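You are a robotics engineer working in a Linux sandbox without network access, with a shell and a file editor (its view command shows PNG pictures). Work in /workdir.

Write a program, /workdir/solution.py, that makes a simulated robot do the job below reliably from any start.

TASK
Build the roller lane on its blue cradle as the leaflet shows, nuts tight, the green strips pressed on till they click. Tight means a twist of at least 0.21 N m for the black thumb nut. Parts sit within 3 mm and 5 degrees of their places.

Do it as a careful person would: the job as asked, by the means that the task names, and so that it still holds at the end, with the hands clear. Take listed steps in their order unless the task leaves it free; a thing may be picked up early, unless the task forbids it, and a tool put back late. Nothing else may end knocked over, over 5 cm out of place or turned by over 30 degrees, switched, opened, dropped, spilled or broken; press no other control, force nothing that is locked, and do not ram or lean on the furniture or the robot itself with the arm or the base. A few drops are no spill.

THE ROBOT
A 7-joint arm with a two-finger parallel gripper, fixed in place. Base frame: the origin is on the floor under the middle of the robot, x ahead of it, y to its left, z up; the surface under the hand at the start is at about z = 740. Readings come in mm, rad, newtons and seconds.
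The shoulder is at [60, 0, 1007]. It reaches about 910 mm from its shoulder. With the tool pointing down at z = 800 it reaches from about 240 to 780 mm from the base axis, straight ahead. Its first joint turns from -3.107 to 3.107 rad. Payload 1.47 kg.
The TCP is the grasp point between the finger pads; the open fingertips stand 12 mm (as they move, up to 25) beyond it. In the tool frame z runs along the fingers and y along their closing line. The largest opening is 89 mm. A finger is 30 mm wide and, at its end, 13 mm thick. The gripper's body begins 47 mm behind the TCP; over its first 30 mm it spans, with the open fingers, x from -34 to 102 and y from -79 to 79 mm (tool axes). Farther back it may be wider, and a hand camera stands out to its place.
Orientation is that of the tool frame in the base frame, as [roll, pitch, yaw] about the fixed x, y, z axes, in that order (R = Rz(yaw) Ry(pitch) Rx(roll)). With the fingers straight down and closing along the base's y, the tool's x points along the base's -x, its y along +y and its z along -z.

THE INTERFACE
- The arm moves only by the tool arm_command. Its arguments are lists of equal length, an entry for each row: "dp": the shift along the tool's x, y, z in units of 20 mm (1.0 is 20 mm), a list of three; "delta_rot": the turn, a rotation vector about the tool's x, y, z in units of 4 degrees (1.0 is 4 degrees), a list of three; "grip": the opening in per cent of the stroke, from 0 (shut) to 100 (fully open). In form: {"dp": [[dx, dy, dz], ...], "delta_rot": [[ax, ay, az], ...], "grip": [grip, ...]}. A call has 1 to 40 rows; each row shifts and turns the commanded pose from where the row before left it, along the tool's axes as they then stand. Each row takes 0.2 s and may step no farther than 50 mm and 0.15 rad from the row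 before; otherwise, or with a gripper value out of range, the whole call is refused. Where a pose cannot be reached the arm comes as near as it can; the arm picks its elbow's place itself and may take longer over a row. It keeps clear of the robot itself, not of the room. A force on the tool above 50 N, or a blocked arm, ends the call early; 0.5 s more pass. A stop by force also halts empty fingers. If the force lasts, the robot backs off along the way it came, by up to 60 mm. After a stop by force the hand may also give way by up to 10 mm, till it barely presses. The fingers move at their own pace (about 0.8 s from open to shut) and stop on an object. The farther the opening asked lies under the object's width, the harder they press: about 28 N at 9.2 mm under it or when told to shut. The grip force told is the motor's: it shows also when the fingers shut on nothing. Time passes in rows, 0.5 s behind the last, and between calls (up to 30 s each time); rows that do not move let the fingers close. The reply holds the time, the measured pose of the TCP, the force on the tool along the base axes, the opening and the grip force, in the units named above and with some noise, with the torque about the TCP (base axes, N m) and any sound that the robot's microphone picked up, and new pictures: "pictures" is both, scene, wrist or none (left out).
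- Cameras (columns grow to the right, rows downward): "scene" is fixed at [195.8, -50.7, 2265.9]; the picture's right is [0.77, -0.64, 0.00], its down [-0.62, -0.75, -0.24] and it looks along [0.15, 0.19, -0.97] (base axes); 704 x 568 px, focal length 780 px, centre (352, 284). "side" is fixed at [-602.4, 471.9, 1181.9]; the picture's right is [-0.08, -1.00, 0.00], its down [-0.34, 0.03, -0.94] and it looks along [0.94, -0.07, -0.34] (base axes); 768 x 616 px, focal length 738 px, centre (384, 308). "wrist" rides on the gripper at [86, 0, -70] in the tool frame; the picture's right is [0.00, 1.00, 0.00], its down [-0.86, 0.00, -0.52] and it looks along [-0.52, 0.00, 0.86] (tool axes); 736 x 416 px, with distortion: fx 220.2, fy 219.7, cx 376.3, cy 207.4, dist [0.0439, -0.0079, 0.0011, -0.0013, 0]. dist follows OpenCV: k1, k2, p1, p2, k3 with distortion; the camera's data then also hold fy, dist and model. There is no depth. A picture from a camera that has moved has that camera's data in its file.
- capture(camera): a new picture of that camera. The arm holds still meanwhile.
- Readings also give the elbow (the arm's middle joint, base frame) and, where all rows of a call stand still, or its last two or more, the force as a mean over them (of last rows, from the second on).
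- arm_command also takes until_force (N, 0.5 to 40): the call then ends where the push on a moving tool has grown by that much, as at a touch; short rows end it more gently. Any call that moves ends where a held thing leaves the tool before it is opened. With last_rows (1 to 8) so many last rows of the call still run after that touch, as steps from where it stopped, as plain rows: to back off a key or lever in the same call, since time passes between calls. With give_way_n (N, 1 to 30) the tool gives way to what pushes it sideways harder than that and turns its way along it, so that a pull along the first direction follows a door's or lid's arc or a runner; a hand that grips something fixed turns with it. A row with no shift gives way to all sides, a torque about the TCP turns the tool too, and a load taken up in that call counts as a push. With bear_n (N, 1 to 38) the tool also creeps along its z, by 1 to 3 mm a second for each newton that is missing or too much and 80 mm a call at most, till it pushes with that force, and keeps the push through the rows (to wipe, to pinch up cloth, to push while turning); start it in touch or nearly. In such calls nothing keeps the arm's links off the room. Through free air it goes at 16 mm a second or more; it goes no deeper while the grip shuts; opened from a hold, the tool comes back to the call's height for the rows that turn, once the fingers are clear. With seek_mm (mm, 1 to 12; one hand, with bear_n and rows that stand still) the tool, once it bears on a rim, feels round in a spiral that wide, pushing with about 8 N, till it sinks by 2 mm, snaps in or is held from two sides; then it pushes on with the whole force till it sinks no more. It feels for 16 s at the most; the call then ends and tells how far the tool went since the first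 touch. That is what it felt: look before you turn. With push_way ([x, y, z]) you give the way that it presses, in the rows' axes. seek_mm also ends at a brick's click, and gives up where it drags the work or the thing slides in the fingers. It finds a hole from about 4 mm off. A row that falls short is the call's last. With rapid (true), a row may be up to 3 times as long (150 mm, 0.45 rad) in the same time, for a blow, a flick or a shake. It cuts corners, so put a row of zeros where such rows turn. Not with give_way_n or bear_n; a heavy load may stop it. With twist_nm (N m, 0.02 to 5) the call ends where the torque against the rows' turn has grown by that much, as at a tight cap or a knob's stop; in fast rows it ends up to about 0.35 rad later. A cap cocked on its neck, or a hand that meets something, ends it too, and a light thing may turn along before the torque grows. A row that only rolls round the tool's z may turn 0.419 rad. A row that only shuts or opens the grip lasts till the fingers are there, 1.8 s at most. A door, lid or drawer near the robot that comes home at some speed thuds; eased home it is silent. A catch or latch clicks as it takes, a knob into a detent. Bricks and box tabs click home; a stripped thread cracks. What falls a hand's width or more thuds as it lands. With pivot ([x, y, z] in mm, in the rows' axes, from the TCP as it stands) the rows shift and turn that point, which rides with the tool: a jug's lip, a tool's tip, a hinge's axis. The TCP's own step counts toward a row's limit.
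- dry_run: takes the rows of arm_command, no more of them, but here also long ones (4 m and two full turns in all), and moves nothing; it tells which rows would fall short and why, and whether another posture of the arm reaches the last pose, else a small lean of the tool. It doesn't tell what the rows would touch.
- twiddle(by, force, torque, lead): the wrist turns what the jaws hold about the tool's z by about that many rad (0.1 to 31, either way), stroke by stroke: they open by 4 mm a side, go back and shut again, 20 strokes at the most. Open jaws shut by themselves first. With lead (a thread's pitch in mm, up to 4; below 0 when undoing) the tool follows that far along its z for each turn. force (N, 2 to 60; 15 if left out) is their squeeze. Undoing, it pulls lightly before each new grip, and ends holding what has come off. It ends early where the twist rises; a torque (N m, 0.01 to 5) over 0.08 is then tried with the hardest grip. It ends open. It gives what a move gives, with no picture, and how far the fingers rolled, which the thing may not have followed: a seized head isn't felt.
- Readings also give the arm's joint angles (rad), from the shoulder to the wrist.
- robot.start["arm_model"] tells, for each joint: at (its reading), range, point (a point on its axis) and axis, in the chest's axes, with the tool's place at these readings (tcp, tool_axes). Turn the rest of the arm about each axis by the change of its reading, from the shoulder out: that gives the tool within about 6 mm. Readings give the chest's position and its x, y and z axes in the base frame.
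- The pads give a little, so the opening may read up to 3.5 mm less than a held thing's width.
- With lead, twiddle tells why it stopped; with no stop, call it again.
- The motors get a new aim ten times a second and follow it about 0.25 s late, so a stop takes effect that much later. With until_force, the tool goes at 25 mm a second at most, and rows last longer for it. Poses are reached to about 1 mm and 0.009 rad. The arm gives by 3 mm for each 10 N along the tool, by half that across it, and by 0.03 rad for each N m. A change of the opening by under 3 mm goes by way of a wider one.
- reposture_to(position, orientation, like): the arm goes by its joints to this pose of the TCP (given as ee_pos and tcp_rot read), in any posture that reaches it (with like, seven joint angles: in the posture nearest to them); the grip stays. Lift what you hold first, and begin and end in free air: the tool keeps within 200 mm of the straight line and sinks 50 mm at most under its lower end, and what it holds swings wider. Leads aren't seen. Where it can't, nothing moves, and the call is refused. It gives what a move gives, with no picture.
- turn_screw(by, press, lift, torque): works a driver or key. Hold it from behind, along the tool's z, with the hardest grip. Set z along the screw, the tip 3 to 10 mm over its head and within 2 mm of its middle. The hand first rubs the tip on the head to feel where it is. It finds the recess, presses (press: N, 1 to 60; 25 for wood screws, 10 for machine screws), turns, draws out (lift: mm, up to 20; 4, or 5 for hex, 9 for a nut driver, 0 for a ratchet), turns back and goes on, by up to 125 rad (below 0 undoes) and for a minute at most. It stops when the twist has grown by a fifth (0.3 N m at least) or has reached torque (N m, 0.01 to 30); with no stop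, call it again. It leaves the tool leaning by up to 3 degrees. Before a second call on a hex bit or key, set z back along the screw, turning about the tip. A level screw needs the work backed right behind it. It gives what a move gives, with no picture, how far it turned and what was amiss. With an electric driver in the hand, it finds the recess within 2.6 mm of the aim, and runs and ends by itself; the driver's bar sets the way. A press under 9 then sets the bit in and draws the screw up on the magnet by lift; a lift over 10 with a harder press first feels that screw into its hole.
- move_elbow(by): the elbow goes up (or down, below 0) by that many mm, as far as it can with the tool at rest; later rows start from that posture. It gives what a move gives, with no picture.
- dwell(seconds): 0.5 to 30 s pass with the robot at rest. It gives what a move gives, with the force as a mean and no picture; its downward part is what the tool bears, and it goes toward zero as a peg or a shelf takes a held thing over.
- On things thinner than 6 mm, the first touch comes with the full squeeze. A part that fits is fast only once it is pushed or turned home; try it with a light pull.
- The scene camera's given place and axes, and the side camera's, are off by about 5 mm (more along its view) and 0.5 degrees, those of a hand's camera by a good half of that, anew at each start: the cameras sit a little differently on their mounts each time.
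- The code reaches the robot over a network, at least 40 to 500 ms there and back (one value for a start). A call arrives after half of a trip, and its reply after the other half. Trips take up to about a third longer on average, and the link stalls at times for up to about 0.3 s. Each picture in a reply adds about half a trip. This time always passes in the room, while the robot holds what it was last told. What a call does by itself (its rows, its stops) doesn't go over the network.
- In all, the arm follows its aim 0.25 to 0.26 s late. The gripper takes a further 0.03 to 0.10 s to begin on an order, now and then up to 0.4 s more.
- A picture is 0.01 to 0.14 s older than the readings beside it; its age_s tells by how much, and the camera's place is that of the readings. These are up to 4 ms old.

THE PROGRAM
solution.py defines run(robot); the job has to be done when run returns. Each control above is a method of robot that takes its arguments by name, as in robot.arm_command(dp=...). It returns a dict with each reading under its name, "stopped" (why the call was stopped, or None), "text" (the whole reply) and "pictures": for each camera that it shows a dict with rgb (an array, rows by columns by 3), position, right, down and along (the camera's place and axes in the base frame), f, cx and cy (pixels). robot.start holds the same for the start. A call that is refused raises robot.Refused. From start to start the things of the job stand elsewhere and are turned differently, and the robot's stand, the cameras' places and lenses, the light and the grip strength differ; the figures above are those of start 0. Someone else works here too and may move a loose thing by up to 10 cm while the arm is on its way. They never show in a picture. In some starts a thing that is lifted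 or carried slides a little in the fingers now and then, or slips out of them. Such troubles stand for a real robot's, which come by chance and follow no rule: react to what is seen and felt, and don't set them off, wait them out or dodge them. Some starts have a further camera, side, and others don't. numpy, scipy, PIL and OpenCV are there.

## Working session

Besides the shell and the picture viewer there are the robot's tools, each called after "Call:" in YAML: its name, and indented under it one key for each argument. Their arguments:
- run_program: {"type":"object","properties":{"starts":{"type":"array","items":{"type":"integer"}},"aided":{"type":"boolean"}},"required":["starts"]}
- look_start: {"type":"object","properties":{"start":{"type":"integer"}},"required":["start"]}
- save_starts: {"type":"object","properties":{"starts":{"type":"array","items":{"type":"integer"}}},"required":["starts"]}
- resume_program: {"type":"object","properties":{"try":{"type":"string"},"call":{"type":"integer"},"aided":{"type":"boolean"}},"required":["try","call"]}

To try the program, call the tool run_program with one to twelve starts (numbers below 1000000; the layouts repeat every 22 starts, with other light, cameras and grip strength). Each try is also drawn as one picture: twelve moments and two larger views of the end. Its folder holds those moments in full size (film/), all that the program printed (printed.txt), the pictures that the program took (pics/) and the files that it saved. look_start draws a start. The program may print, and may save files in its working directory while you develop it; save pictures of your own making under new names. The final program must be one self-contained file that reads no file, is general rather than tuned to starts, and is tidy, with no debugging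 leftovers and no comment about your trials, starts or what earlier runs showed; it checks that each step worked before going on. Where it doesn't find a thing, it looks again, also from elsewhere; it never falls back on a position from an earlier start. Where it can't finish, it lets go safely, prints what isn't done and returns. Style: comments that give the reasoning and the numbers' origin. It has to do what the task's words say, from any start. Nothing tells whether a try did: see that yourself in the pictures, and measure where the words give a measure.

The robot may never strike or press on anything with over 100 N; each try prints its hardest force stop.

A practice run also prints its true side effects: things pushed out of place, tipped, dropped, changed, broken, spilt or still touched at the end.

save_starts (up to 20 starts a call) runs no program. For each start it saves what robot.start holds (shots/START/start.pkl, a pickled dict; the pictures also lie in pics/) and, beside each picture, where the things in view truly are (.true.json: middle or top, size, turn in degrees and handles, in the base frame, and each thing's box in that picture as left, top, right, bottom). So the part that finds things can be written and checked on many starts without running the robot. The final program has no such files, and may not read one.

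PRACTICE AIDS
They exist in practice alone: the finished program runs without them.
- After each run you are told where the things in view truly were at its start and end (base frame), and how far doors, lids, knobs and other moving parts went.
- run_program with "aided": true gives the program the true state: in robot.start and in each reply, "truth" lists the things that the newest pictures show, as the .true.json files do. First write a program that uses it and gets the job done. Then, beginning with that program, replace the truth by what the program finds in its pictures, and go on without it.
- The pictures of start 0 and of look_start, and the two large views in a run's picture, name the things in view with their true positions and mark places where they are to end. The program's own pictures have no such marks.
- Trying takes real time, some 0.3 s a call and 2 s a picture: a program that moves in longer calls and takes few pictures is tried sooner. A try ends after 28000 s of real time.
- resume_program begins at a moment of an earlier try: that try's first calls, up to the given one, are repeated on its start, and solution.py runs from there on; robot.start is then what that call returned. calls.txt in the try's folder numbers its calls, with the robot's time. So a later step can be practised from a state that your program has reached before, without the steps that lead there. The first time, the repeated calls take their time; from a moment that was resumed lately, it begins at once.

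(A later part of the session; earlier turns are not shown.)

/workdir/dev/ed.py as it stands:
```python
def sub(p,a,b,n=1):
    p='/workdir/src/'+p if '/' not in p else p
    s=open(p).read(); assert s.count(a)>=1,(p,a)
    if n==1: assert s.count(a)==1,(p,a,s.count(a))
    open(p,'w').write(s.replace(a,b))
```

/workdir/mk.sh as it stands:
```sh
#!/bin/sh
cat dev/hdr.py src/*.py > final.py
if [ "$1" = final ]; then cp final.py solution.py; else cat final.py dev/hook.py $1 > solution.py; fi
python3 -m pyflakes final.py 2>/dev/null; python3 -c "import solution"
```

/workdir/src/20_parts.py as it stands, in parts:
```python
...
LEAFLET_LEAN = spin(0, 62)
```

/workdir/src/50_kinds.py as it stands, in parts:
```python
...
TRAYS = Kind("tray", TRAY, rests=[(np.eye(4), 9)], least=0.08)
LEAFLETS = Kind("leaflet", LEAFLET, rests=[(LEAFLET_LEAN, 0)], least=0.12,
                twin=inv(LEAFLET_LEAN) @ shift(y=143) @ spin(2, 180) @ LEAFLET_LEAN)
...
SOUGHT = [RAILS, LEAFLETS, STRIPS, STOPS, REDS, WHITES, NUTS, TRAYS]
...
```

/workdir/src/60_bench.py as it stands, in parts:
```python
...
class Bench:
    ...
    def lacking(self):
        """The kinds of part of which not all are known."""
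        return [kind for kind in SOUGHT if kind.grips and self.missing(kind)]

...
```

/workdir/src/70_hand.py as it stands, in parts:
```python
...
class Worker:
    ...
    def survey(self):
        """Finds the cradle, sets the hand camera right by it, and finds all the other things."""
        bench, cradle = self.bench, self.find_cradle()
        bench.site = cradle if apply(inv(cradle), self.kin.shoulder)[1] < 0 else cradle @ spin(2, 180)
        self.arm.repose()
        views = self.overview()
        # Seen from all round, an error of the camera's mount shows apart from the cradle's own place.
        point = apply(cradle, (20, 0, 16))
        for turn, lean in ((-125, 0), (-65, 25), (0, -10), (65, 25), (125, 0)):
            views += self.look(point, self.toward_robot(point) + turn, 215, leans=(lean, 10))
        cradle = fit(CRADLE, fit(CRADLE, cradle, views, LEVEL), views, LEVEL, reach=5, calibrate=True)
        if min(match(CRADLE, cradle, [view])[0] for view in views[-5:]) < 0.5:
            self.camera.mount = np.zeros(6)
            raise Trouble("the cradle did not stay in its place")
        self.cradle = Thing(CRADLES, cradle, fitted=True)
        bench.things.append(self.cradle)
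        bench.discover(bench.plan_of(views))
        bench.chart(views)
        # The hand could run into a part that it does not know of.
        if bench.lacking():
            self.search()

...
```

View /workdir/t.png

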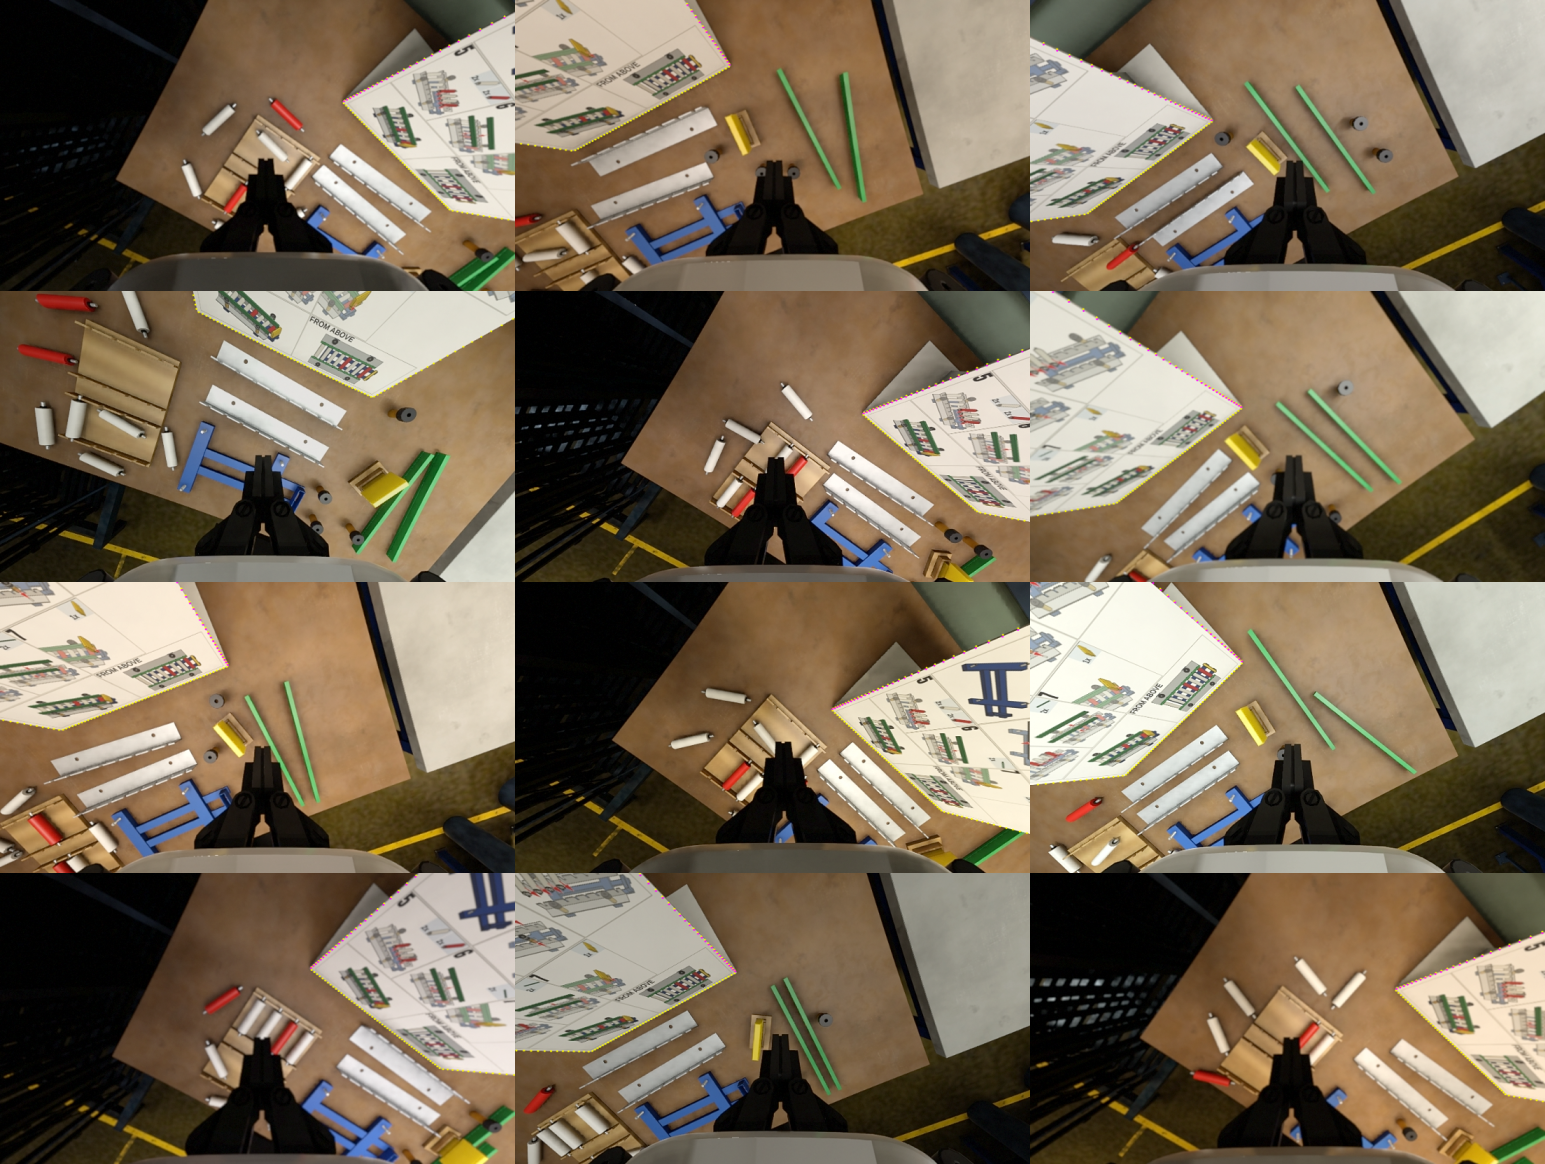

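```bash
cd /workdir && python3 - <<'E'
exec(open('dev/ed.py').read())
sub('50_kinds.py','rests=[(LEAFLET_LEAN, 0)], least=0.12,','rests=[(LEAFLET_LEAN, 0)], least=0.18,')
sub('70_hand.py','''        # The hand could run into a part that it does not know of.
        if bench.lacking():''','''        # The hand could run into a thing that it does not know of.
        if any(map(bench.missing, SOUGHT)):''')
E
./mk.sh; rm -rf bak/src_d; cp -r src bak/src_d
```

```text
(no output)
```

Call:
run_program:
  starts: [16,17,18,19,20,21,2,15]
  aided: true

```text
start 16: the program ran to its end; ended at 1543 s after 906 calls; force stops 0; side effects: none; picture: runs/020_start16/film.png
truly, at the start (base frame, mm): blue lane cradle middle [422.0, 200.0, 757.0], turned -45.0 degrees; slotted rail middle [518.0, 319.0, 757.0], turned -46.0 degrees; slotted rail middle [558.0, 388.0, 757.0], turned -45.0 degrees; white roller middle [203.0, 437.0, 762.0], turned 45.0 degrees; white roller middle [76.0, 531.0, 755.0], turned -21.0 degrees; white roller middle [386.0, 626.0, 751.0], turned -115.0 degrees; white roller middle [407.0, 517.0, 751.0], turned 41.0 degrees; red brake roller middle [254.0, 371.0, 758.0], turned 145.0 degrees; white roller middle [139.0, 610.0, 751.0], turned 65.0 degrees; white roller middle [299.0, 555.0, 760.0], turned 136.0 degrees; red brake roller middle [147.0, 313.0, 751.0], turned 156.0 degrees; yellow end stop middle [730.0, 162.0, 782.0], turned -28.0 degrees; green guide strip middle [697.0, 14.0, 751.0], turned 45.0 degrees; green guide strip middle [722.0, -12.0, 751.0], turned 45.0 degrees; black thumb nut middle [727.0, -82.0, 762.0], turned -145.0 degrees; black thumb nut middle [694.0, 242.0, 762.0], turned -59.0 degrees
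truly, at the end (base frame, mm): blue lane cradle middle [421.0, 197.0, 757.0], turned -45.0 degrees; slotted rail middle [445.0, 273.0, 773.0], turned -45.0 degrees; slotted rail middle [345.0, 173.0, 773.0], turned 134.0 degrees; white roller middle [297.0, 322.0, 777.0], turned 45.0 degrees; white roller middle [380.0, 237.0, 777.0], turned -135.0 degrees; white roller middle [353.0, 266.0, 777.0], turned -135.0 degrees; white roller middle [465.0, 151.0, 777.0], turned 45.0 degrees; red brake roller middle [408.0, 208.0, 777.0], turned 45.0 degrees; white roller middle [437.0, 180.0, 777.0], turned 45.0 degrees; white roller middle [325.0, 294.0, 777.0], turned 45.0 degrees; red brake roller middle [493.0, 122.0, 777.0], turned 45.0 degrees; yellow end stop middle [520.0, 96.0, 781.0], turned -45.0 degrees; green guide strip middle [429.0, 258.0, 795.0], turned -46.0 degrees; green guide strip middle [360.0, 188.0, 795.0], turned -46.0 degrees; black thumb nut middle [409.0, 97.0, 781.0], turned -162.0 degrees; black thumb nut middle [522.0, 207.0, 781.0], turned -108.0 degrees
184 Part 2 (rail): the rail was not under the hand.
831 Part 7 (white roller): a move ended early (it fell short).
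1335 Part 16 (guide strip): the guide strip was not under the hand.
1374 Part 16 (guide strip): the guide strip was not under the hand.
1414 Part 16 (guide strip): the guide strip was not under the hand.
1543 The lane is built.

start 17: the program ran to its end; ended at 869 s after 552 calls; force stops 0; side effects: none; picture: runs/020_start17/film.png
truly, at the start (base frame, mm): blue lane cradle middle [351.0, 271.0, 757.0], turned -45.0 degrees; slotted rail middle [432.0, 404.0, 757.0], turned -45.0 degrees; slotted rail middle [524.0, 410.0, 757.0], turned 138.0 degrees; white roller middle [45.0, 645.0, 751.0], turned -66.0 degrees; white roller middle [63.0, 549.0, 762.0], turned 45.0 degrees; white roller middle [89.0, 380.0, 751.0], turned 156.0 degrees; white roller middle [197.0, 619.0, 762.0], turned 45.0 degrees; red brake roller middle [95.0, 517.0, 762.0], turned 45.0 degrees; white roller middle [145.0, 433.0, 760.0], turned 144.0 degrees; white roller middle [290.0, 658.0, 751.0], turned -37.0 degrees; red brake roller middle [230.0, 586.0, 762.0], turned 45.0 degrees; yellow end stop middle [586.0, 215.0, 782.0], turned -46.0 degrees; green guide strip middle [623.0, 77.0, 751.0], turned 38.0 degrees; green guide strip middle [747.0, 44.0, 751.0], turned -138.0 degrees; black thumb nut middle [505.0, 97.0, 762.0], turned 34.0 degrees; black thumb nut middle [735.0, 319.0, 762.0], turned -125.0 degrees
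truly, at the end (base frame, mm): blue lane cradle middle [351.0, 271.0, 757.0], turned -45.0 degrees; slotted rail middle [374.0, 347.0, 773.0], turned -45.0 degrees; slotted rail middle [275.0, 245.0, 773.0], turned 135.0 degrees; white roller middle [45.0, 645.0, 751.0], turned -66.0 degrees; white roller middle [63.0, 549.0, 762.0], turned 45.0 degrees; white roller middle [89.0, 380.0, 751.0], turned 156.0 degrees; white roller middle [197.0, 619.0, 762.0], turned 45.0 degrees; red brake roller middle [95.0, 517.0, 762.0], turned 45.0 degrees; white roller middle [145.0, 433.0, 760.0], turned 144.0 degrees; white roller middle [290.0, 658.0, 751.0], turned -37.0 degrees; red brake roller middle [230.0, 586.0, 762.0], turned 45.0 degrees; yellow end stop middle [586.0, 215.0, 782.0], turned -46.0 degrees; green guide strip middle [623.0, 77.0, 751.0], turned 38.0 degrees; green guide strip middle [747.0, 44.0, 751.0], turned -138.0 degrees; black thumb nut middle [452.0, 282.0, 781.0], turned 12.0 degrees; black thumb nut middle [735.0, 319.0, 762.0], turned -125.0 degrees
188 Part 2 (rail): a move ended early (stopped in row 8: the held thing left the tool; the commanded pos
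570 Part 5 (thumb nut): a move ended early (stopped in row 8: the held thing left the tool; the commande
626 Part 5 (thumb nut): there is no grasp for the thumb nut.
657 Part 5 (thumb nut): there is no grasp for the thumb nut.
712 Part 5 (thumb nut): there is no grasp for the thumb nut.
747 Part 5 (thumb nut): there is no grasp for the thumb nut.
803 Part 5 (thumb nut): there is no grasp for the thumb nut.
836 Part 5 (thumb nut): there is no grasp for the thumb nut.
867 Part 5 (thumb nut): there is no grasp for the thumb nut.
869 Not done: parts 5 (thumb nut), 6 (thumb nut), 7 (white roller), 8 (white roller), 9 (white roller),

start 18: the program ran to its end; ended at 1690 s after 823 calls; force stops 0; side effects: none; picture: runs/020_start18/film.png
truly, at the start (base frame, mm): blue lane cradle middle [440.0, -7.0, 757.0], turned -90.0 degrees; slotted rail middle [595.0, 44.0, 757.0], turned -89.0 degrees; slotted rail middle [701.0, 3.0, 757.0], turned -87.0 degrees; white roller middle [413.0, 210.0, 751.0], turned 178.0 degrees; white roller middle [700.0, 321.0, 751.0], turned 154.0 degrees; white roller middle [577.0, 256.0, 762.0], turned 0.0 degrees; white roller middle [577.0, 348.0, 762.0], turned 0.0 degrees; red brake roller middle [433.0, 348.0, 762.0], turned 0.0 degrees; white roller middle [407.0, 465.0, 751.0], turned -146.0 degrees; white roller middle [563.0, 453.0, 751.0], turned 19.0 degrees; red brake roller middle [577.0, 302.0, 762.0], turned 0.0 degrees; yellow end stop middle [523.0, -252.0, 782.0], turned -61.0 degrees; green guide strip middle [500.0, -325.0, 751.0], turned 0.0 degrees; green guide strip middle [603.0, -394.0, 751.0], turned 177.0 degrees; black thumb nut middle [621.0, -226.0, 762.0], turned -82.0 degrees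; black thumb nut middle [616.0, -172.0, 762.0], turned 114.0 degrees
truly, at the end (base frame, mm): blue lane cradle middle [439.0, -7.0, 757.0], turned -90.0 degrees; slotted rail middle [510.0, 30.0, 773.0], turned -90.0 degrees; slotted rail middle [368.0, 30.0, 773.0], turned 90.0 degrees; white roller middle [383.0, 205.0, 751.0], turned -174.0 degrees; white roller middle [439.0, 90.0, 777.0], turned -180.0 degrees; white roller middle [438.0, 170.0, 777.0], turned 0.0 degrees; white roller middle [438.0, 130.0, 777.0], turned 0.0 degrees; red brake roller middle [433.0, 353.0, 762.0], turned -1.0 degrees; white roller middle [439.0, 50.0, 777.0], turned -180.0 degrees; white roller middle [439.0, -30.0, 777.0], turned 1.0 degrees; red brake roller middle [439.0, 10.0, 777.0], turned 0.0 degrees; yellow end stop middle [520.0, -245.0, 782.0], turned -61.0 degrees; green guide strip middle [500.0, -325.0, 751.0], turned 0.0 degrees; green guide strip middle [603.0, -394.0, 751.0], turned 177.0 degrees; black thumb nut middle [361.0, -71.0, 781.0], turned -98.0 degrees; black thumb nut middle [519.0, -70.0, 781.0], turned 70.0 degrees
1318 Part 13 (white roller): the white roller is not in the fingers.
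1363 Part 13 (white roller): there is no grasp for the white roller.
1406 Part 13 (white roller): there is no grasp for the white roller.
1476 Part 13 (white roller): there is no grasp for the white roller.
1521 Part 13 (white roller): there is no grasp for the white roller.
1590 Part 13 (white roller): there is no grasp for the white roller.
1633 Part 13 (white roller): there is no grasp for the white roller.
1675 Part 13 (white roller): there is no grasp for the white roller.
1690 Not done: parts 13 (white roller), 14 (red roller), 15 (guide strip), 16 (guide strip), 17 (end stop

start 19: the program ran to its end; ended at 1455 s after 850 calls; force stops 0; side effects: none; picture: runs/020_start19/film.png
truly, at the start (base frame, mm): blue lane cradle middle [422.0, 341.0, 757.0], turned -45.0 degrees; slotted rail middle [512.0, 471.0, 757.0], turned -48.0 degrees; slotted rail middle [585.0, 514.0, 757.0], turned -43.0 degrees; white roller middle [69.0, 657.0, 751.0], turned 104.0 degrees; white roller middle [90.0, 515.0, 751.0], turned 125.0 degrees; white roller middle [345.0, 630.0, 762.0], turned 45.0 degrees; white roller middle [148.0, 773.0, 751.0], turned -14.0 degrees; red brake roller middle [178.0, 593.0, 762.0], turned 45.0 degrees; white roller middle [251.0, 437.0, 751.0], turned -130.0 degrees; white roller middle [247.0, 727.0, 762.0], turned 45.0 degrees; red brake roller middle [312.0, 662.0, 762.0], turned 45.0 degrees; yellow end stop middle [717.0, 279.0, 782.0], turned -42.0 degrees; green guide strip middle [706.0, 177.0, 751.0], turned 46.0 degrees; green guide strip middle [797.0, 133.0, 751.0], turned -124.0 degrees; black thumb nut middle [479.0, 129.0, 762.0], turned -163.0 degrees; black thumb nut middle [595.0, 170.0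, 762.0], turned 74.0 degrees
truly, at the end (base frame, mm): blue lane cradle middle [422.0, 340.0, 757.0], turned -45.0 degrees; slotted rail middle [445.0, 417.0, 773.0], turned -45.0 degrees; slotted rail middle [345.0, 317.0, 773.0], turned 135.0 degrees; white roller middle [381.0, 381.0, 777.0], turned 45.0 degrees; white roller middle [324.0, 437.0, 777.0], turned 45.0 degrees; white roller middle [297.0, 466.0, 777.0], turned 45.0 degrees; white roller middle [466.0, 295.0, 777.0], turned -135.0 degrees; red brake roller middle [494.0, 267.0, 777.0], turned 45.0 degrees; white roller middle [437.0, 324.0, 777.0], turned -135.0 degrees; white roller middle [353.0, 409.0, 777.0], turned 45.0 degrees; red brake roller middle [410.0, 353.0, 777.0], turned 45.0 degrees; yellow end stop middle [522.0, 241.0, 781.0], turned -45.0 degrees; green guide strip middle [430.0, 402.0, 795.0], turned 135.0 degrees; green guide strip middle [360.0, 332.0, 795.0], turned -45.0 degrees; black thumb nut middle [269.0, 381.0, 781.0], turned -148.0 degrees; black thumb nut middle [381.0, 493.0, 781.0], turned 55.0 degrees
1164 Part 13 (white roller): the white roller had to be laid down and taken anew.
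1455 The lane is built.

start 20: the program ran to its end; ended at 1546 s after 943 calls; force stops 0; side effects: none; picture: runs/020_start20/film.png
truly, at the start (base frame, mm): blue lane cradle middle [387.0, 235.0, 757.0], turned -45.0 degrees; slotted rail middle [458.0, 370.0, 757.0], turned -46.0 degrees; slotted rail middle [558.0, 429.0, 757.0], turned 146.0 degrees; white roller middle [99.0, 364.0, 751.0], turned -21.0 degrees; white roller middle [120.0, 595.0, 757.0], turned 137.0 degrees; white roller middle [176.0, 685.0, 751.0], turned 64.0 degrees; white roller middle [332.0, 651.0, 751.0], turned 116.0 degrees; red brake roller middle [170.0, 423.0, 760.0], turned -14.0 degrees; white roller middle [216.0, 321.0, 751.0], turned 46.0 degrees; white roller middle [34.0, 523.0, 751.0], turned 55.0 degrees; red brake roller middle [265.0, 551.0, 762.0], turned 45.0 degrees; yellow end stop middle [639.0, 195.0, 782.0], turned -30.0 degrees; green guide strip middle [690.0, 91.0, 751.0], turned 46.0 degrees; green guide strip middle [697.0, 8.0, 751.0], turned -123.0 degrees; black thumb nut middle [718.0, 273.0, 762.0], turned 65.0 degrees; black thumb nut middle [563.0, 34.0, 762.0], turned -68.0 degrees
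truly, at the end (base frame, mm): blue lane cradle middle [385.0, 235.0, 757.0], turned -45.0 degrees; slotted rail middle [409.0, 312.0, 773.0], turned -45.0 degrees; slotted rail middle [309.0, 210.0, 773.0], turned 135.0 degrees; white roller middle [259.0, 359.0, 777.0], turned -135.0 degrees; white roller middle [288.0, 331.0, 777.0], turned 45.0 degrees; white roller middle [344.0, 274.0, 777.0], turned 45.0 degrees; white roller middle [316.0, 303.0, 777.0], turned 45.0 degrees; red brake roller middle [459.0, 163.0, 777.0], turned 45.0 degrees; white roller middle [401.0, 219.0, 777.0], turned 45.0 degrees; white roller middle [430.0, 190.0, 777.0], turned 45.0 degrees; red brake roller middle [373.0, 247.0, 777.0], turned 45.0 degrees; yellow end stop middle [485.0, 136.0, 781.0], turned -45.0 degrees; green guide strip middle [394.0, 297.0, 795.0], turned -45.0 degrees; green guide strip middle [324.0, 226.0, 795.0], turned 135.0 degrees; black thumb nut middle [343.0, 388.0, 781.0], turned 49.0 degrees; black thumb nut middle [374.0, 135.0, 781.0], turned -115.0 degrees
979 Part 10 (white roller): the white roller was not under the hand.
1012 Part 10 (white roller): the white roller was not under the hand.
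1048 Part 10 (white roller): the white roller was not under the hand.
1282 Part 13 (white roller): the white roller had to be laid down and taken anew.
1546 The lane is built.

start 21: the program ran to its end; ended at 1830 s after 851 calls; force stops 0; side effects: none; picture: runs/020_start21/film.png
truly, at the start (base frame, mm): blue lane cradle middle [390.0, -7.0, 757.0], turned -90.0 degrees; slotted rail middle [541.0, 30.0, 757.0], turned -90.0 degrees; slotted rail middle [619.0, 30.0, 757.0], turned -90.0 degrees; white roller middle [530.0, 478.0, 751.0], turned -120.0 degrees; white roller middle [354.0, 434.0, 758.0], turned -79.0 degrees; white roller middle [527.0, 256.0, 762.0], turned 0.0 degrees; white roller middle [620.0, 262.0, 751.0], turned -82.0 degrees; red brake roller middle [304.0, 445.0, 751.0], turned 88.0 degrees; white roller middle [306.0, 225.0, 751.0], turned 125.0 degrees; white roller middle [527.0, 394.0, 762.0], turned 0.0 degrees; red brake roller middle [442.0, 202.0, 751.0], turned -9.0 degrees; yellow end stop middle [581.0, -203.0, 782.0], turned -73.0 degrees; green guide strip middle [465.0, -347.0, 751.0], turned 1.0 degrees; green guide strip middle [420.0, -483.0, 751.0], turned 20.0 degrees; black thumb nut middle [341.0, -205.0, 762.0], turned 90.0 degrees; black thumb nut middle [463.0, -255.0, 762.0], turned 176.0 degrees
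truly, at the end (base frame, mm): blue lane cradle middle [390.0, -6.0, 757.0], turned -90.0 degrees; slotted rail middle [462.0, 31.0, 773.0], turned -90.0 degrees; slotted rail middle [319.0, 32.0, 773.0], turned 90.0 degrees; white roller middle [390.0, 52.0, 777.0], turned 180.0 degrees; white roller middle [391.0, 91.0, 777.0], turned 180.0 degrees; white roller middle [391.0, 171.0, 777.0], turned 0.0 degrees; white roller middle [390.0, -68.0, 777.0], turned 180.0 degrees; red brake roller middle [390.0, -109.0, 777.0], turned 0.0 degrees; white roller middle [390.0, -29.0, 777.0], turned -1.0 degrees; white roller middle [390.0, 132.0, 777.0], turned 0.0 degrees; red brake roller middle [390.0, 11.0, 777.0], turned 0.0 degrees; yellow end stop middle [390.0, -147.0, 781.0], turned -90.0 degrees; green guide strip middle [440.0, 31.0, 795.0], turned 90.0 degrees; green guide strip middle [341.0, 32.0, 795.0], turned 90.0 degrees; black thumb nut middle [311.0, 131.0, 781.0], turned 104.0 degrees; black thumb nut middle [469.0, 131.0, 781.0], turned -175.0 degrees
138 Part 1 (rail): the red roller was not under the hand.
1830 The lane is built.

start 2: the program ran to its end; ended at 2111 s after 1125 calls; force stops 0; side effects: none; picture: runs/020_start2/film.png
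truly, at the start (base frame, mm): blue lane cradle middle [352.0, 341.0, 757.0], turned -45.0 degrees; slotted rail middle [436.0, 481.0, 757.0], turned -49.0 degrees; slotted rail middle [566.0, 506.0, 757.0], turned 134.0 degrees; white roller middle [128.0, 555.0, 762.0], turned 45.0 degrees; white roller middle [17.0, 698.0, 751.0], turned 103.0 degrees; white roller middle [262.0, 624.0, 762.0], turned 45.0 degrees; white roller middle [194.0, 465.0, 751.0], turned -126.0 degrees; red brake roller middle [19.0, 524.0, 751.0], turned 140.0 degrees; white roller middle [183.0, 688.0, 760.0], turned -63.0 degrees; white roller middle [136.0, 799.0, 751.0], turned -138.0 degrees; red brake roller middle [253.0, 766.0, 751.0], turned 123.0 degrees; yellow end stop middle [669.0, 310.0, 782.0], turned -48.0 degrees; green guide strip middle [735.0, 52.0, 751.0], turned 35.0 degrees; green guide strip middle [719.0, 157.0, 751.0], turned 49.0 degrees; black thumb nut middle [521.0, 184.0, 762.0], turned 62.0 degrees; black thumb nut middle [595.0, 236.0, 762.0], turned -118.0 degrees
truly, at the end (base frame, mm): blue lane cradle middle [351.0, 339.0, 757.0], turned -45.0 degrees; slotted rail middle [376.0, 416.0, 773.0], turned -45.0 degrees; slotted rail middle [275.0, 316.0, 773.0], turned 135.0 degrees; white roller middle [227.0, 465.0, 777.0], turned 44.0 degrees; white roller middle [368.0, 324.0, 777.0], turned 44.0 degrees; white roller middle [254.0, 436.0, 777.0], turned 44.0 degrees; white roller middle [283.0, 409.0, 777.0], turned -135.0 degrees; red brake roller middle [340.0, 352.0, 777.0], turned 44.0 degrees; white roller middle [312.0, 380.0, 777.0], turned -136.0 degrees; white roller middle [395.0, 294.0, 777.0], turned -136.0 degrees; red brake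 roller middle [423.0, 266.0, 777.0], turned 44.0 degrees; yellow end stop middle [669.0, 310.0, 782.0], turned -48.0 degrees; green guide strip middle [360.0, 401.0, 795.0], turned 135.0 degrees; green guide strip middle [699.0, 172.0, 745.0], turned 49.0 degrees; black thumb nut middle [198.0, 381.0, 781.0], turned 77.0 degrees; black thumb nut middle [339.0, 239.0, 781.0], turned -139.0 degrees
1113 Part 10 (white roller): the white roller was not under the hand.
1434 Part 14 (red roller): the red roller had to be laid down and taken anew.
1553 Part 15 (guide strip): a move ended early (stopped in row 1: the held thing left the tool; the comma
1629 Part 15 (guide strip): the guide strip was not under the hand.
1688 Part 15 (guide strip): there is no grasp for the guide strip.
1830 Part 16 (guide strip): there is no grasp for the guide strip.
1863 Part 16 (guide strip): there is no grasp for the guide strip.
1894 Part 16 (guide strip): there is no grasp for the guide strip.
1950 Part 16 (guide strip): there is no grasp for the guide strip.
1982 Part 16 (guide strip): there is no grasp for the guide strip.
2040 Part 16 (guide strip): there is no grasp for the guide strip.
2074 Part 16 (guide strip): there is no grasp for the guide strip.
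2109 Part 16 (guide strip): there is no grasp for the guide strip.
2111 Not done: parts 16 (guide strip), 17 (end stop).

start 15: the program ran to its end; ended at 1809 s after 973 calls; force stops 0; side effects: none; picture: runs/020_start15/film.png
truly, at the start (base frame, mm): blue lane cradle middle [401.0, 63.0, 757.0], turned -92.0 degrees; slotted rail middle [607.0, 74.0, 757.0], turned -90.0 degrees; slotted rail middle [696.0, 21.0, 757.0], turned -85.0 degrees; white roller middle [321.0, 313.0, 751.0], turned -58.0 degrees; white roller middle [423.0, 537.0, 751.0], turned 56.0 degrees; white roller middle [555.0, 328.0, 762.0], turned 1.0 degrees; white roller middle [703.0, 371.0, 751.0], turned 1.0 degrees; red brake roller middle [318.0, 481.0, 751.0], turned -67.0 degrees; white roller middle [528.0, 549.0, 751.0], turned -105.0 degrees; white roller middle [670.0, 457.0, 751.0], turned -99.0 degrees; red brake roller middle [554.0, 374.0, 762.0], turned 1.0 degrees; yellow end stop middle [589.0, -160.0, 782.0], turned -77.0 degrees; green guide strip middle [615.0, -267.0, 751.0], turned -11.0 degrees; green guide strip middle [530.0, -347.0, 751.0], turned -4.0 degrees; black thumb nut middle [358.0, -129.0, 762.0], turned -17.0 degrees; black thumb nut middle [440.0, -170.0, 762.0], turned -86.0 degrees
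truly, at the end (base frame, mm): blue lane cradle middle [397.0, 62.0, 757.0], turned -94.0 degrees; slotted rail middle [470.0, 95.0, 773.0], turned -94.0 degrees; slotted rail middle [329.0, 105.0, 773.0], turned 86.0 degrees; white roller middle [395.0, 40.0, 777.0], turned 176.0 degrees; white roller middle [406.0, 199.0, 777.0], turned -4.0 degrees; white roller middle [409.0, 239.0, 777.0], turned -4.0 degrees; white roller middle [404.0, 159.0, 777.0], turned -4.0 degrees; red brake roller middle [389.0, -39.0, 777.0], turned 176.0 degrees; white roller middle [401.0, 120.0, 777.0], turned 176.0 degrees; white roller middle [393.0, 0.0, 777.0], turned 176.0 degrees; red brake roller middle [398.0, 80.0, 777.0], turned -4.0 degrees; yellow end stop middle [387.0, -79.0, 781.0], turned -94.0 degrees; green guide strip middle [448.0, 96.0, 795.0], turned 86.0 degrees; green guide strip middle [351.0, 103.0, 795.0], turned 86.0 degrees; black thumb nut middle [313.0, 5.0, 781.0], turned -35.0 degrees; black thumb nut middle [471.0, -6.0, 781.0], turned -115.0 degrees
133 Part 1 (rail): a move ended early (stopped in row 2: the held thing left the tool; the commanded pos
478 Part 4 (thumb nut): a move ended early (stopped in row 1: the held thing left the tool; the commande
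1304 Part 11 (red roller): the red roller does not go into its seat.
1416 Part 12 (white roller): the white roller is not in the fingers.
1809 The lane is built.
```

```bash
cd /workdir; awk '/STEP 5/{f=1} f' runs/020_start17/log.txt | cut -c1-220 | head -70
```

```text
541 #281 p54 ==== STEP 5 thumb nut
541 #281 p54 PICK thumb nut [297.8 -68.7   0.3] y0.0 p0.0 r-0.0
554 #289 p57   measure 3 thumb nut [297.3 -68.9   0.4] y0.0 p0.0 r-0.0 m0.91 moved 0.6  no truth
557 #292 p58   follow 1 thumb nut [297.8 -68.7   0.3] y0.0 p0.0 r-0.0 m1.00 moved 0.5  no truth
557 #292 p58   measure 4 thumb nut [297.3 -68.9   0.3] y0.0 p0.0 r-0.0 m0.96 moved 0.1  no truth
564 #297 p58   feel False [297.9 -68.9  20.9] y-119.8 p0.1 r0.1 F [-0.5, -0.1, -1.1] M [-0.02, 0.0, 0.03]
      568.0 #299 arm_ n=8  p=[369.4, 141.3, 860.9] F=[0.3, -1.9, -0.1] M=[0.05, 0.06, -0.03] w=0.0 q3=0.38 q7=0.05 ['stopped in row 8: the held thing left the tool; the commanded pose is now the measured one']
Part 5 (thumb nut): a move ended early (stopped in row 8: the held thing left the tool; the commanded pose is now the measured one).
573 #302 p58 SEARCH [369.2 141.6 865.3]
580 #309 p61 discover 3 False 1s missing {'thumb nut': 1}
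580 #309 p61   guesses thumb nut [(np.float64(0.54), '[224.  -40.8   9.7] y-149.6 p-79.6 r0.0'), (np.float64(0.02), '[-116.7  -91.6   -0. ] y-0.0 p-0.0 r0.0')]
590 #315 p64   guesses thumb nut [(np.float64(0.6), '[223.6 -42.    9.8] y-151.5 p-79.6 r0.0'), (np.float64(0.05), '[142.7 -38.6   0.3] y-0.0 p0.0 r-0.0'), (np.float64(0.04), '[ 148.2 -137.2    0.3] y-0.0 p0.0 r-0.0')]
590 #315 p64 discover 3 True 3s missing {}
       thumb nut [223.6 -42.    9.8] y-151.5 p-79.6 r0.0
599 #321 p67   follow 3 cradle [ 2.2 -2.3  0.3] y0.1 p0.2 r-0.2 m0.60 moved 0.2  err[-0.2 -1.   0.7] yaw 0.2 tilt 0 
599 #321 p67 ==== STEP 5 thumb nut
599 #321 p67 PICK thumb nut [223.6 -42.    9.8] y-151.5 p-79.6 r0.0
608 #329 p70   measure 3 thumb nut [223.6 -41.7   9.8] y-150.8 p-79.6 r0.0 m0.84 moved 0.3  no truth
608 #329 p70   plan thumb nut None 0.0s
608 #329 p70 PICK thumb nut [223.6 -41.7   9.8] y-150.8 p-79.6 r0.0
616 #337 p73   measure 3 thumb nut [223.6 -41.6   9.8] y-150.8 p-79.6 r0.0 m0.84 moved 0.2  no truth
616 #337 p73   plan thumb nut None 0.1s
616 #337 p73 PICK thumb nut [223.6 -41.6   9.8] y-150.8 p-79.6 r0.0
626 #345 p76   measure 3 thumb nut [223.8 -41.8   9.8] y-151.5 p-79.6 r0.0 m0.83 moved 0.3  no truth
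626 #345 p76   plan thumb nut None 0.1s
Part 5 (thumb nut): there is no grasp for the thumb nut.
632 #351 p79   follow 3 cradle [ 2.1 -2.3  0.3] y0.1 p0.1 r-0.2 m0.61 moved 0.2  err[-0.3 -1.   0.7] yaw 0.2 tilt 0 
632 #351 p79 ==== STEP 5 thumb nut
632 #351 p79 PICK thumb nut [223.8 -41.8   9.8] y-151.5 p-79.6 r0.0
641 #359 p82   measure 3 thumb nut [223.9 -41.9   9.8] y-151.4 p-79.6 r0.0 m0.83 moved 0.1  no truth
641 #359 p82   plan thumb nut None 0.0s
641 #359 p82 PICK thumb nut [223.9 -41.9   9.8] y-151.4 p-79.6 r0.0
649 #367 p85   measure 3 thumb nut [223.6 -41.6   9.8] y-150.9 p-79.6 r0.0 m0.82 moved 0.4  no truth
649 #367 p85   plan thumb nut None 0.0s
649 #367 p85 PICK thumb nut [223.6 -41.6   9.8] y-150.9 p-79.6 r0.0
657 #375 p88   measure 3 thumb nut [224.  -41.8   9.8] y-151.5 p-79.6 r0.0 m0.84 moved 0.5  no truth
657 #375 p88   plan thumb nut None 0.0s
Part 5 (thumb nut): there is no grasp for the thumb nut.
664 #381 p91   follow 3 cradle [ 2.1 -2.3  0.1] y0.1 p0.2 r-0.3 m0.61 moved 0.2  err[-0.3 -1.   0.4] yaw 0.2 tilt 0 
664 #381 p91 SEARCH None
684 #394 p97 discover 6 False 0s missing {}
684 #394 p97 ==== STEP 5 thumb nut
684 #394 p97 PICK thumb nut [224.  -41.8   9.8] y-151.5 p-79.6 r0.0
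695 #402 p100   measure 3 thumb nut [223.7 -41.8   9.8] y-151.6 p-79.6 r0.0 m0.81 moved 0.3  no truth
695 #402 p100   plan thumb nut None 0.0s
695 #402 p100 PICK thumb nut [223.7 -41.8   9.8] y-151.6 p-79.6 r0.0
703 #410 p103   measure 3 thumb nut [223.8 -41.9   9.8] y-151.5 p-79.6 r0.0 m0.85 moved 0.2  no truth
703 #410 p103   plan thumb nut None 0.0s
703 #410 p103 PICK thumb nut [223.8 -41.9   9.8] y-151.5 p-79.6 r0.0
712 #418 p106   measure 3 thumb nut [224.  -42.1   9.8] y-152.2 p-79.6 r0.0 m0.81 moved 0.3  no truth
712 #418 p106   plan thumb nut None 0.1s
Part 5 (thumb nut): there is no grasp for the thumb nut.
720 #424 p109   follow 3 cradle [ 2.1 -2.2  0.2] y0.1 p0.1 r-0.3 m0.63 moved 0.1  err[-0.3 -0.9  0.5] yaw 0.2 tilt 0 
720 #424 p109 ==== STEP 5 thumb nut
720 #424 p109 PICK thumb nut [224.  -42.1   9.8] y-152.2 p-79.6 r0.0
730 #432 p112   measure 3 thumb nut [223.8 -41.9   9.8] y-151.6 p-79.6 r0.0 m0.83 moved 0.3  no truth
730 #432 p112   plan thumb nut None 0.0s
730 #432 p112 PICK thumb nut [223.8 -41.9   9.8] y-151.6 p-79.6 r0.0
740 #440 p115   measure 3 thumb nut [223.8 -41.7   9.8] y-151.7 p-79.6 r0.0 m0.83 moved 0.2  no truth
740 #440 p115   plan thumb nut None 0.0s
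740 #440 p115 PICK thumb nut [223.8 -41.7   9.8] y-151.7 p-79.6 r0.0
747 #448 p118   measure 3 thumb nut [223.8 -41.8   9.8] y-151.6 p-79.6 r0.0 m0.82 moved 0.1  no truth
747 #448 p118   plan thumb nut None 0.1s
Part 5 (thumb nut): there is no grasp for the thumb nut.
756 #454 p121   follow 3 cradle [ 2.2 -2.2  0.1] y0.1 p0.1 r-0.3 m0.62 moved 0.1  err[-0.2 -0.9  0.5] yaw 0.2 tilt 0 
756 #454 p121 SEARCH None
777 #467 p127 discover 6 False 0s missing {}
777 #467 p127 ==== STEP 5 thumb nut
777 #467 p127 PICK thumb nut [223.8 -41.8   9.8] y-151.6 p-79.6 r0.0
787 #475 p130   measure 3 thumb nut [223.9 -41.9   9.8] y-151.2 p-79.6 r0.0 m0.83 moved 0.1  no truth
```

```bash
cd /workdir && awk '/STEP 13/{f=1} f' runs/020_start18/log.txt | cut -c1-220 | head -50
```

```text
1263 #606 p108 ==== STEP 13 white roller
1263 #606 p108 PICK white roller [-179.8  -28.2   11.2] y88.7 p0.0 r-0.0
1275 #614 p111   measure 3 white roller [-179.8  -27.8   11.4] y88.7 p0.0 r-0.0 m0.62 moved 0.4  err[0.9 0.4 0.1] yaw 0.5 tilt 8 
1275 #614 p111   plan white roller None 0.2s
1275 #614 p111 PICK white roller [-179.8  -27.8   11.4] y88.7 p0.0 r-0.0
1285 #622 p114   measure 3 white roller [-179.8  -28.1   11.4] y88.6 p0.1 r-0.0 m0.62 moved 0.3  err[0.6 0.4 0.2] yaw 0.4 tilt 8 
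1285 #622 p114   plan white roller [24.4 29.1 23.2] dir [-0.0, -0.0, -1.0] 78 cost 27.2 roll -16 17.3s
1309 #626 p115   follow 1 white roller [-179.7  -28.1   11.4] y89.0 p0.1 r-0.0 m0.49 moved 0.1  err[0.7 0.3 0.2] yaw 0.8 tilt 8 
1309 #626 p115   measure 4 white roller [-179.8  -28.1   11.4] y88.7 p0.1 r-0.0 m0.58 moved 0.0  err[0.7 0.4 0.2] yaw 0.5 tilt 8 
Part 13 (white roller): the white roller is not in the fingers.
1322 #634 p115 SEARCH [413.4 210.6 751.2]
1332 #642 p118   measure 3 red roller [-323.8   -9.1   20.9] y89.7 p-0.4 r-0.0 m0.82 moved 7.8  err[ 0.1  1.3 -1.2] yaw 0.5 tilt 0 
1332 #642 p118 discover 3 False 1s missing {}
       white roller [-175.1  -57.5   11.5] y96.2 p-0.0 r-0.0
1341 #648 p121   follow 3 cradle [-0.1 -1.9  0.2] y0.6 p0.2 r-0.1 m0.60 moved 0.4  err[-0.6  0.6  0.5] yaw 0.4 tilt 0 
1341 #648 p121 ==== STEP 13 white roller
1341 #648 p121 PICK white roller [-175.1  -57.5   11.5] y96.2 p-0.0 r-0.0
1353 #656 p124   measure 3 white roller [-175.1  -57.8   11.2] y96.1 p0.1 r-0.0 m0.70 moved 0.5  err[ 1.   0.7 -0.1] yaw -0.1 tilt 15 
1353 #656 p124   plan white roller None 0.3s
1353 #656 p124 PICK white roller [-175.1  -57.8   11.2] y96.1 p0.1 r-0.0
1363 #664 p127   measure 3 white roller [-175.2  -57.7   11.4] y96.1 p0.1 r-0.0 m0.71 moved 0.2  err[1.1 0.8 0.1] yaw -0.1 tilt 15 
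1363 #664 p127   plan white roller None 13.9s
Part 13 (white roller): there is no grasp for the white roller.
1384 #670 p130   follow 3 cradle [-0.1 -1.9  0.2] y0.7 p0.2 r-0.1 m0.61 moved 0.0  err[-0.6  0.6  0.4] yaw 0.5 tilt 0 
1384 #670 p130 ==== STEP 13 white roller
1384 #670 p130 PICK white roller [-175.2  -57.7   11.4] y96.1 p0.1 r-0.0
1396 #678 p133   measure 3 white roller [-175.2  -57.9   11.6] y96.1 p0.1 r-0.0 m0.73 moved 0.2  err[1.  0.8 0.3] yaw -0.1 tilt 15 
1396 #678 p133   plan white roller None 0.3s
1396 #678 p133 PICK white roller [-175.2  -57.9   11.6] y96.1 p0.1 r-0.0
1406 #686 p136   measure 3 white roller [-175.1  -57.8   11.4] y96.1 p0.1 r-0.0 m0.69 moved 0.3  err[1.  0.6 0.1] yaw -0.1 tilt 15 
1406 #686 p136   plan white roller None 13.9s
Part 13 (white roller): there is no grasp for the white roller.
1428 #692 p139   follow 3 cradle [-0.  -1.9  0.2] y0.6 p0.2 r-0.1 m0.61 moved 0.1  err[-0.6  0.5  0.4] yaw 0.4 tilt 0 
1428 #692 p139 SEARCH None
1452 #705 p145 discover 6 False 0s missing {}
1452 #705 p145 ==== STEP 13 white roller
1452 #705 p145 PICK white roller [-175.1  -57.8   11.4] y96.1 p0.1 r-0.0
1465 #713 p148   measure 3 white roller [-175.3  -57.9   11.5] y96.0 p0.1 r-0.0 m0.69 moved 0.3  err[1.  0.9 0.3] yaw -0.2 tilt 15 
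1465 #713 p148   plan white roller None 0.4s
1465 #713 p148 PICK white roller [-175.3  -57.9   11.5] y96.0 p0.1 r-0.0
1476 #721 p151   measure 3 white roller [-175.3  -57.9   11.3] y96.1 p0.1 r-0.0 m0.68 moved 0.2  err[1.  0.9 0. ] yaw -0.1 tilt 15 
1476 #721 p151   plan white roller None 12.8s
Part 13 (white roller): there is no grasp for the white roller.
1496 #727 p154   follow 3 cradle [-0.  -1.9  0.2] y0.7 p0.2 r-0.1 m0.59 moved 0.0  err[-0.6  0.6  0.4] yaw 0.5 tilt 0 
1496 #727 p154 ==== STEP 13 white roller
1496 #727 p154 PICK white roller [-175.3  -57.9   11.3] y96.1 p0.1 r-0.0
1510 #735 p157   measure 3 white roller [-175.3  -58.    11.4] y96.0 p0.1 r-0.0 m0.69 moved 0.2  err[0.9 0.9 0.1] yaw -0.2 tilt 15 
1510 #735 p157   plan white roller None 0.3s
1510 #735 p157 PICK white roller [-175.3  -58.    11.4] y96.0 p0.1 r-0.0
1521 #743 p160   measure 3 white roller [-175.2  -58.    11.4] y96.1 p0.0 r-0.0 m0.68 moved 0.2  err[0.8 0.8 0.1] yaw -0.1 tilt 15 
```

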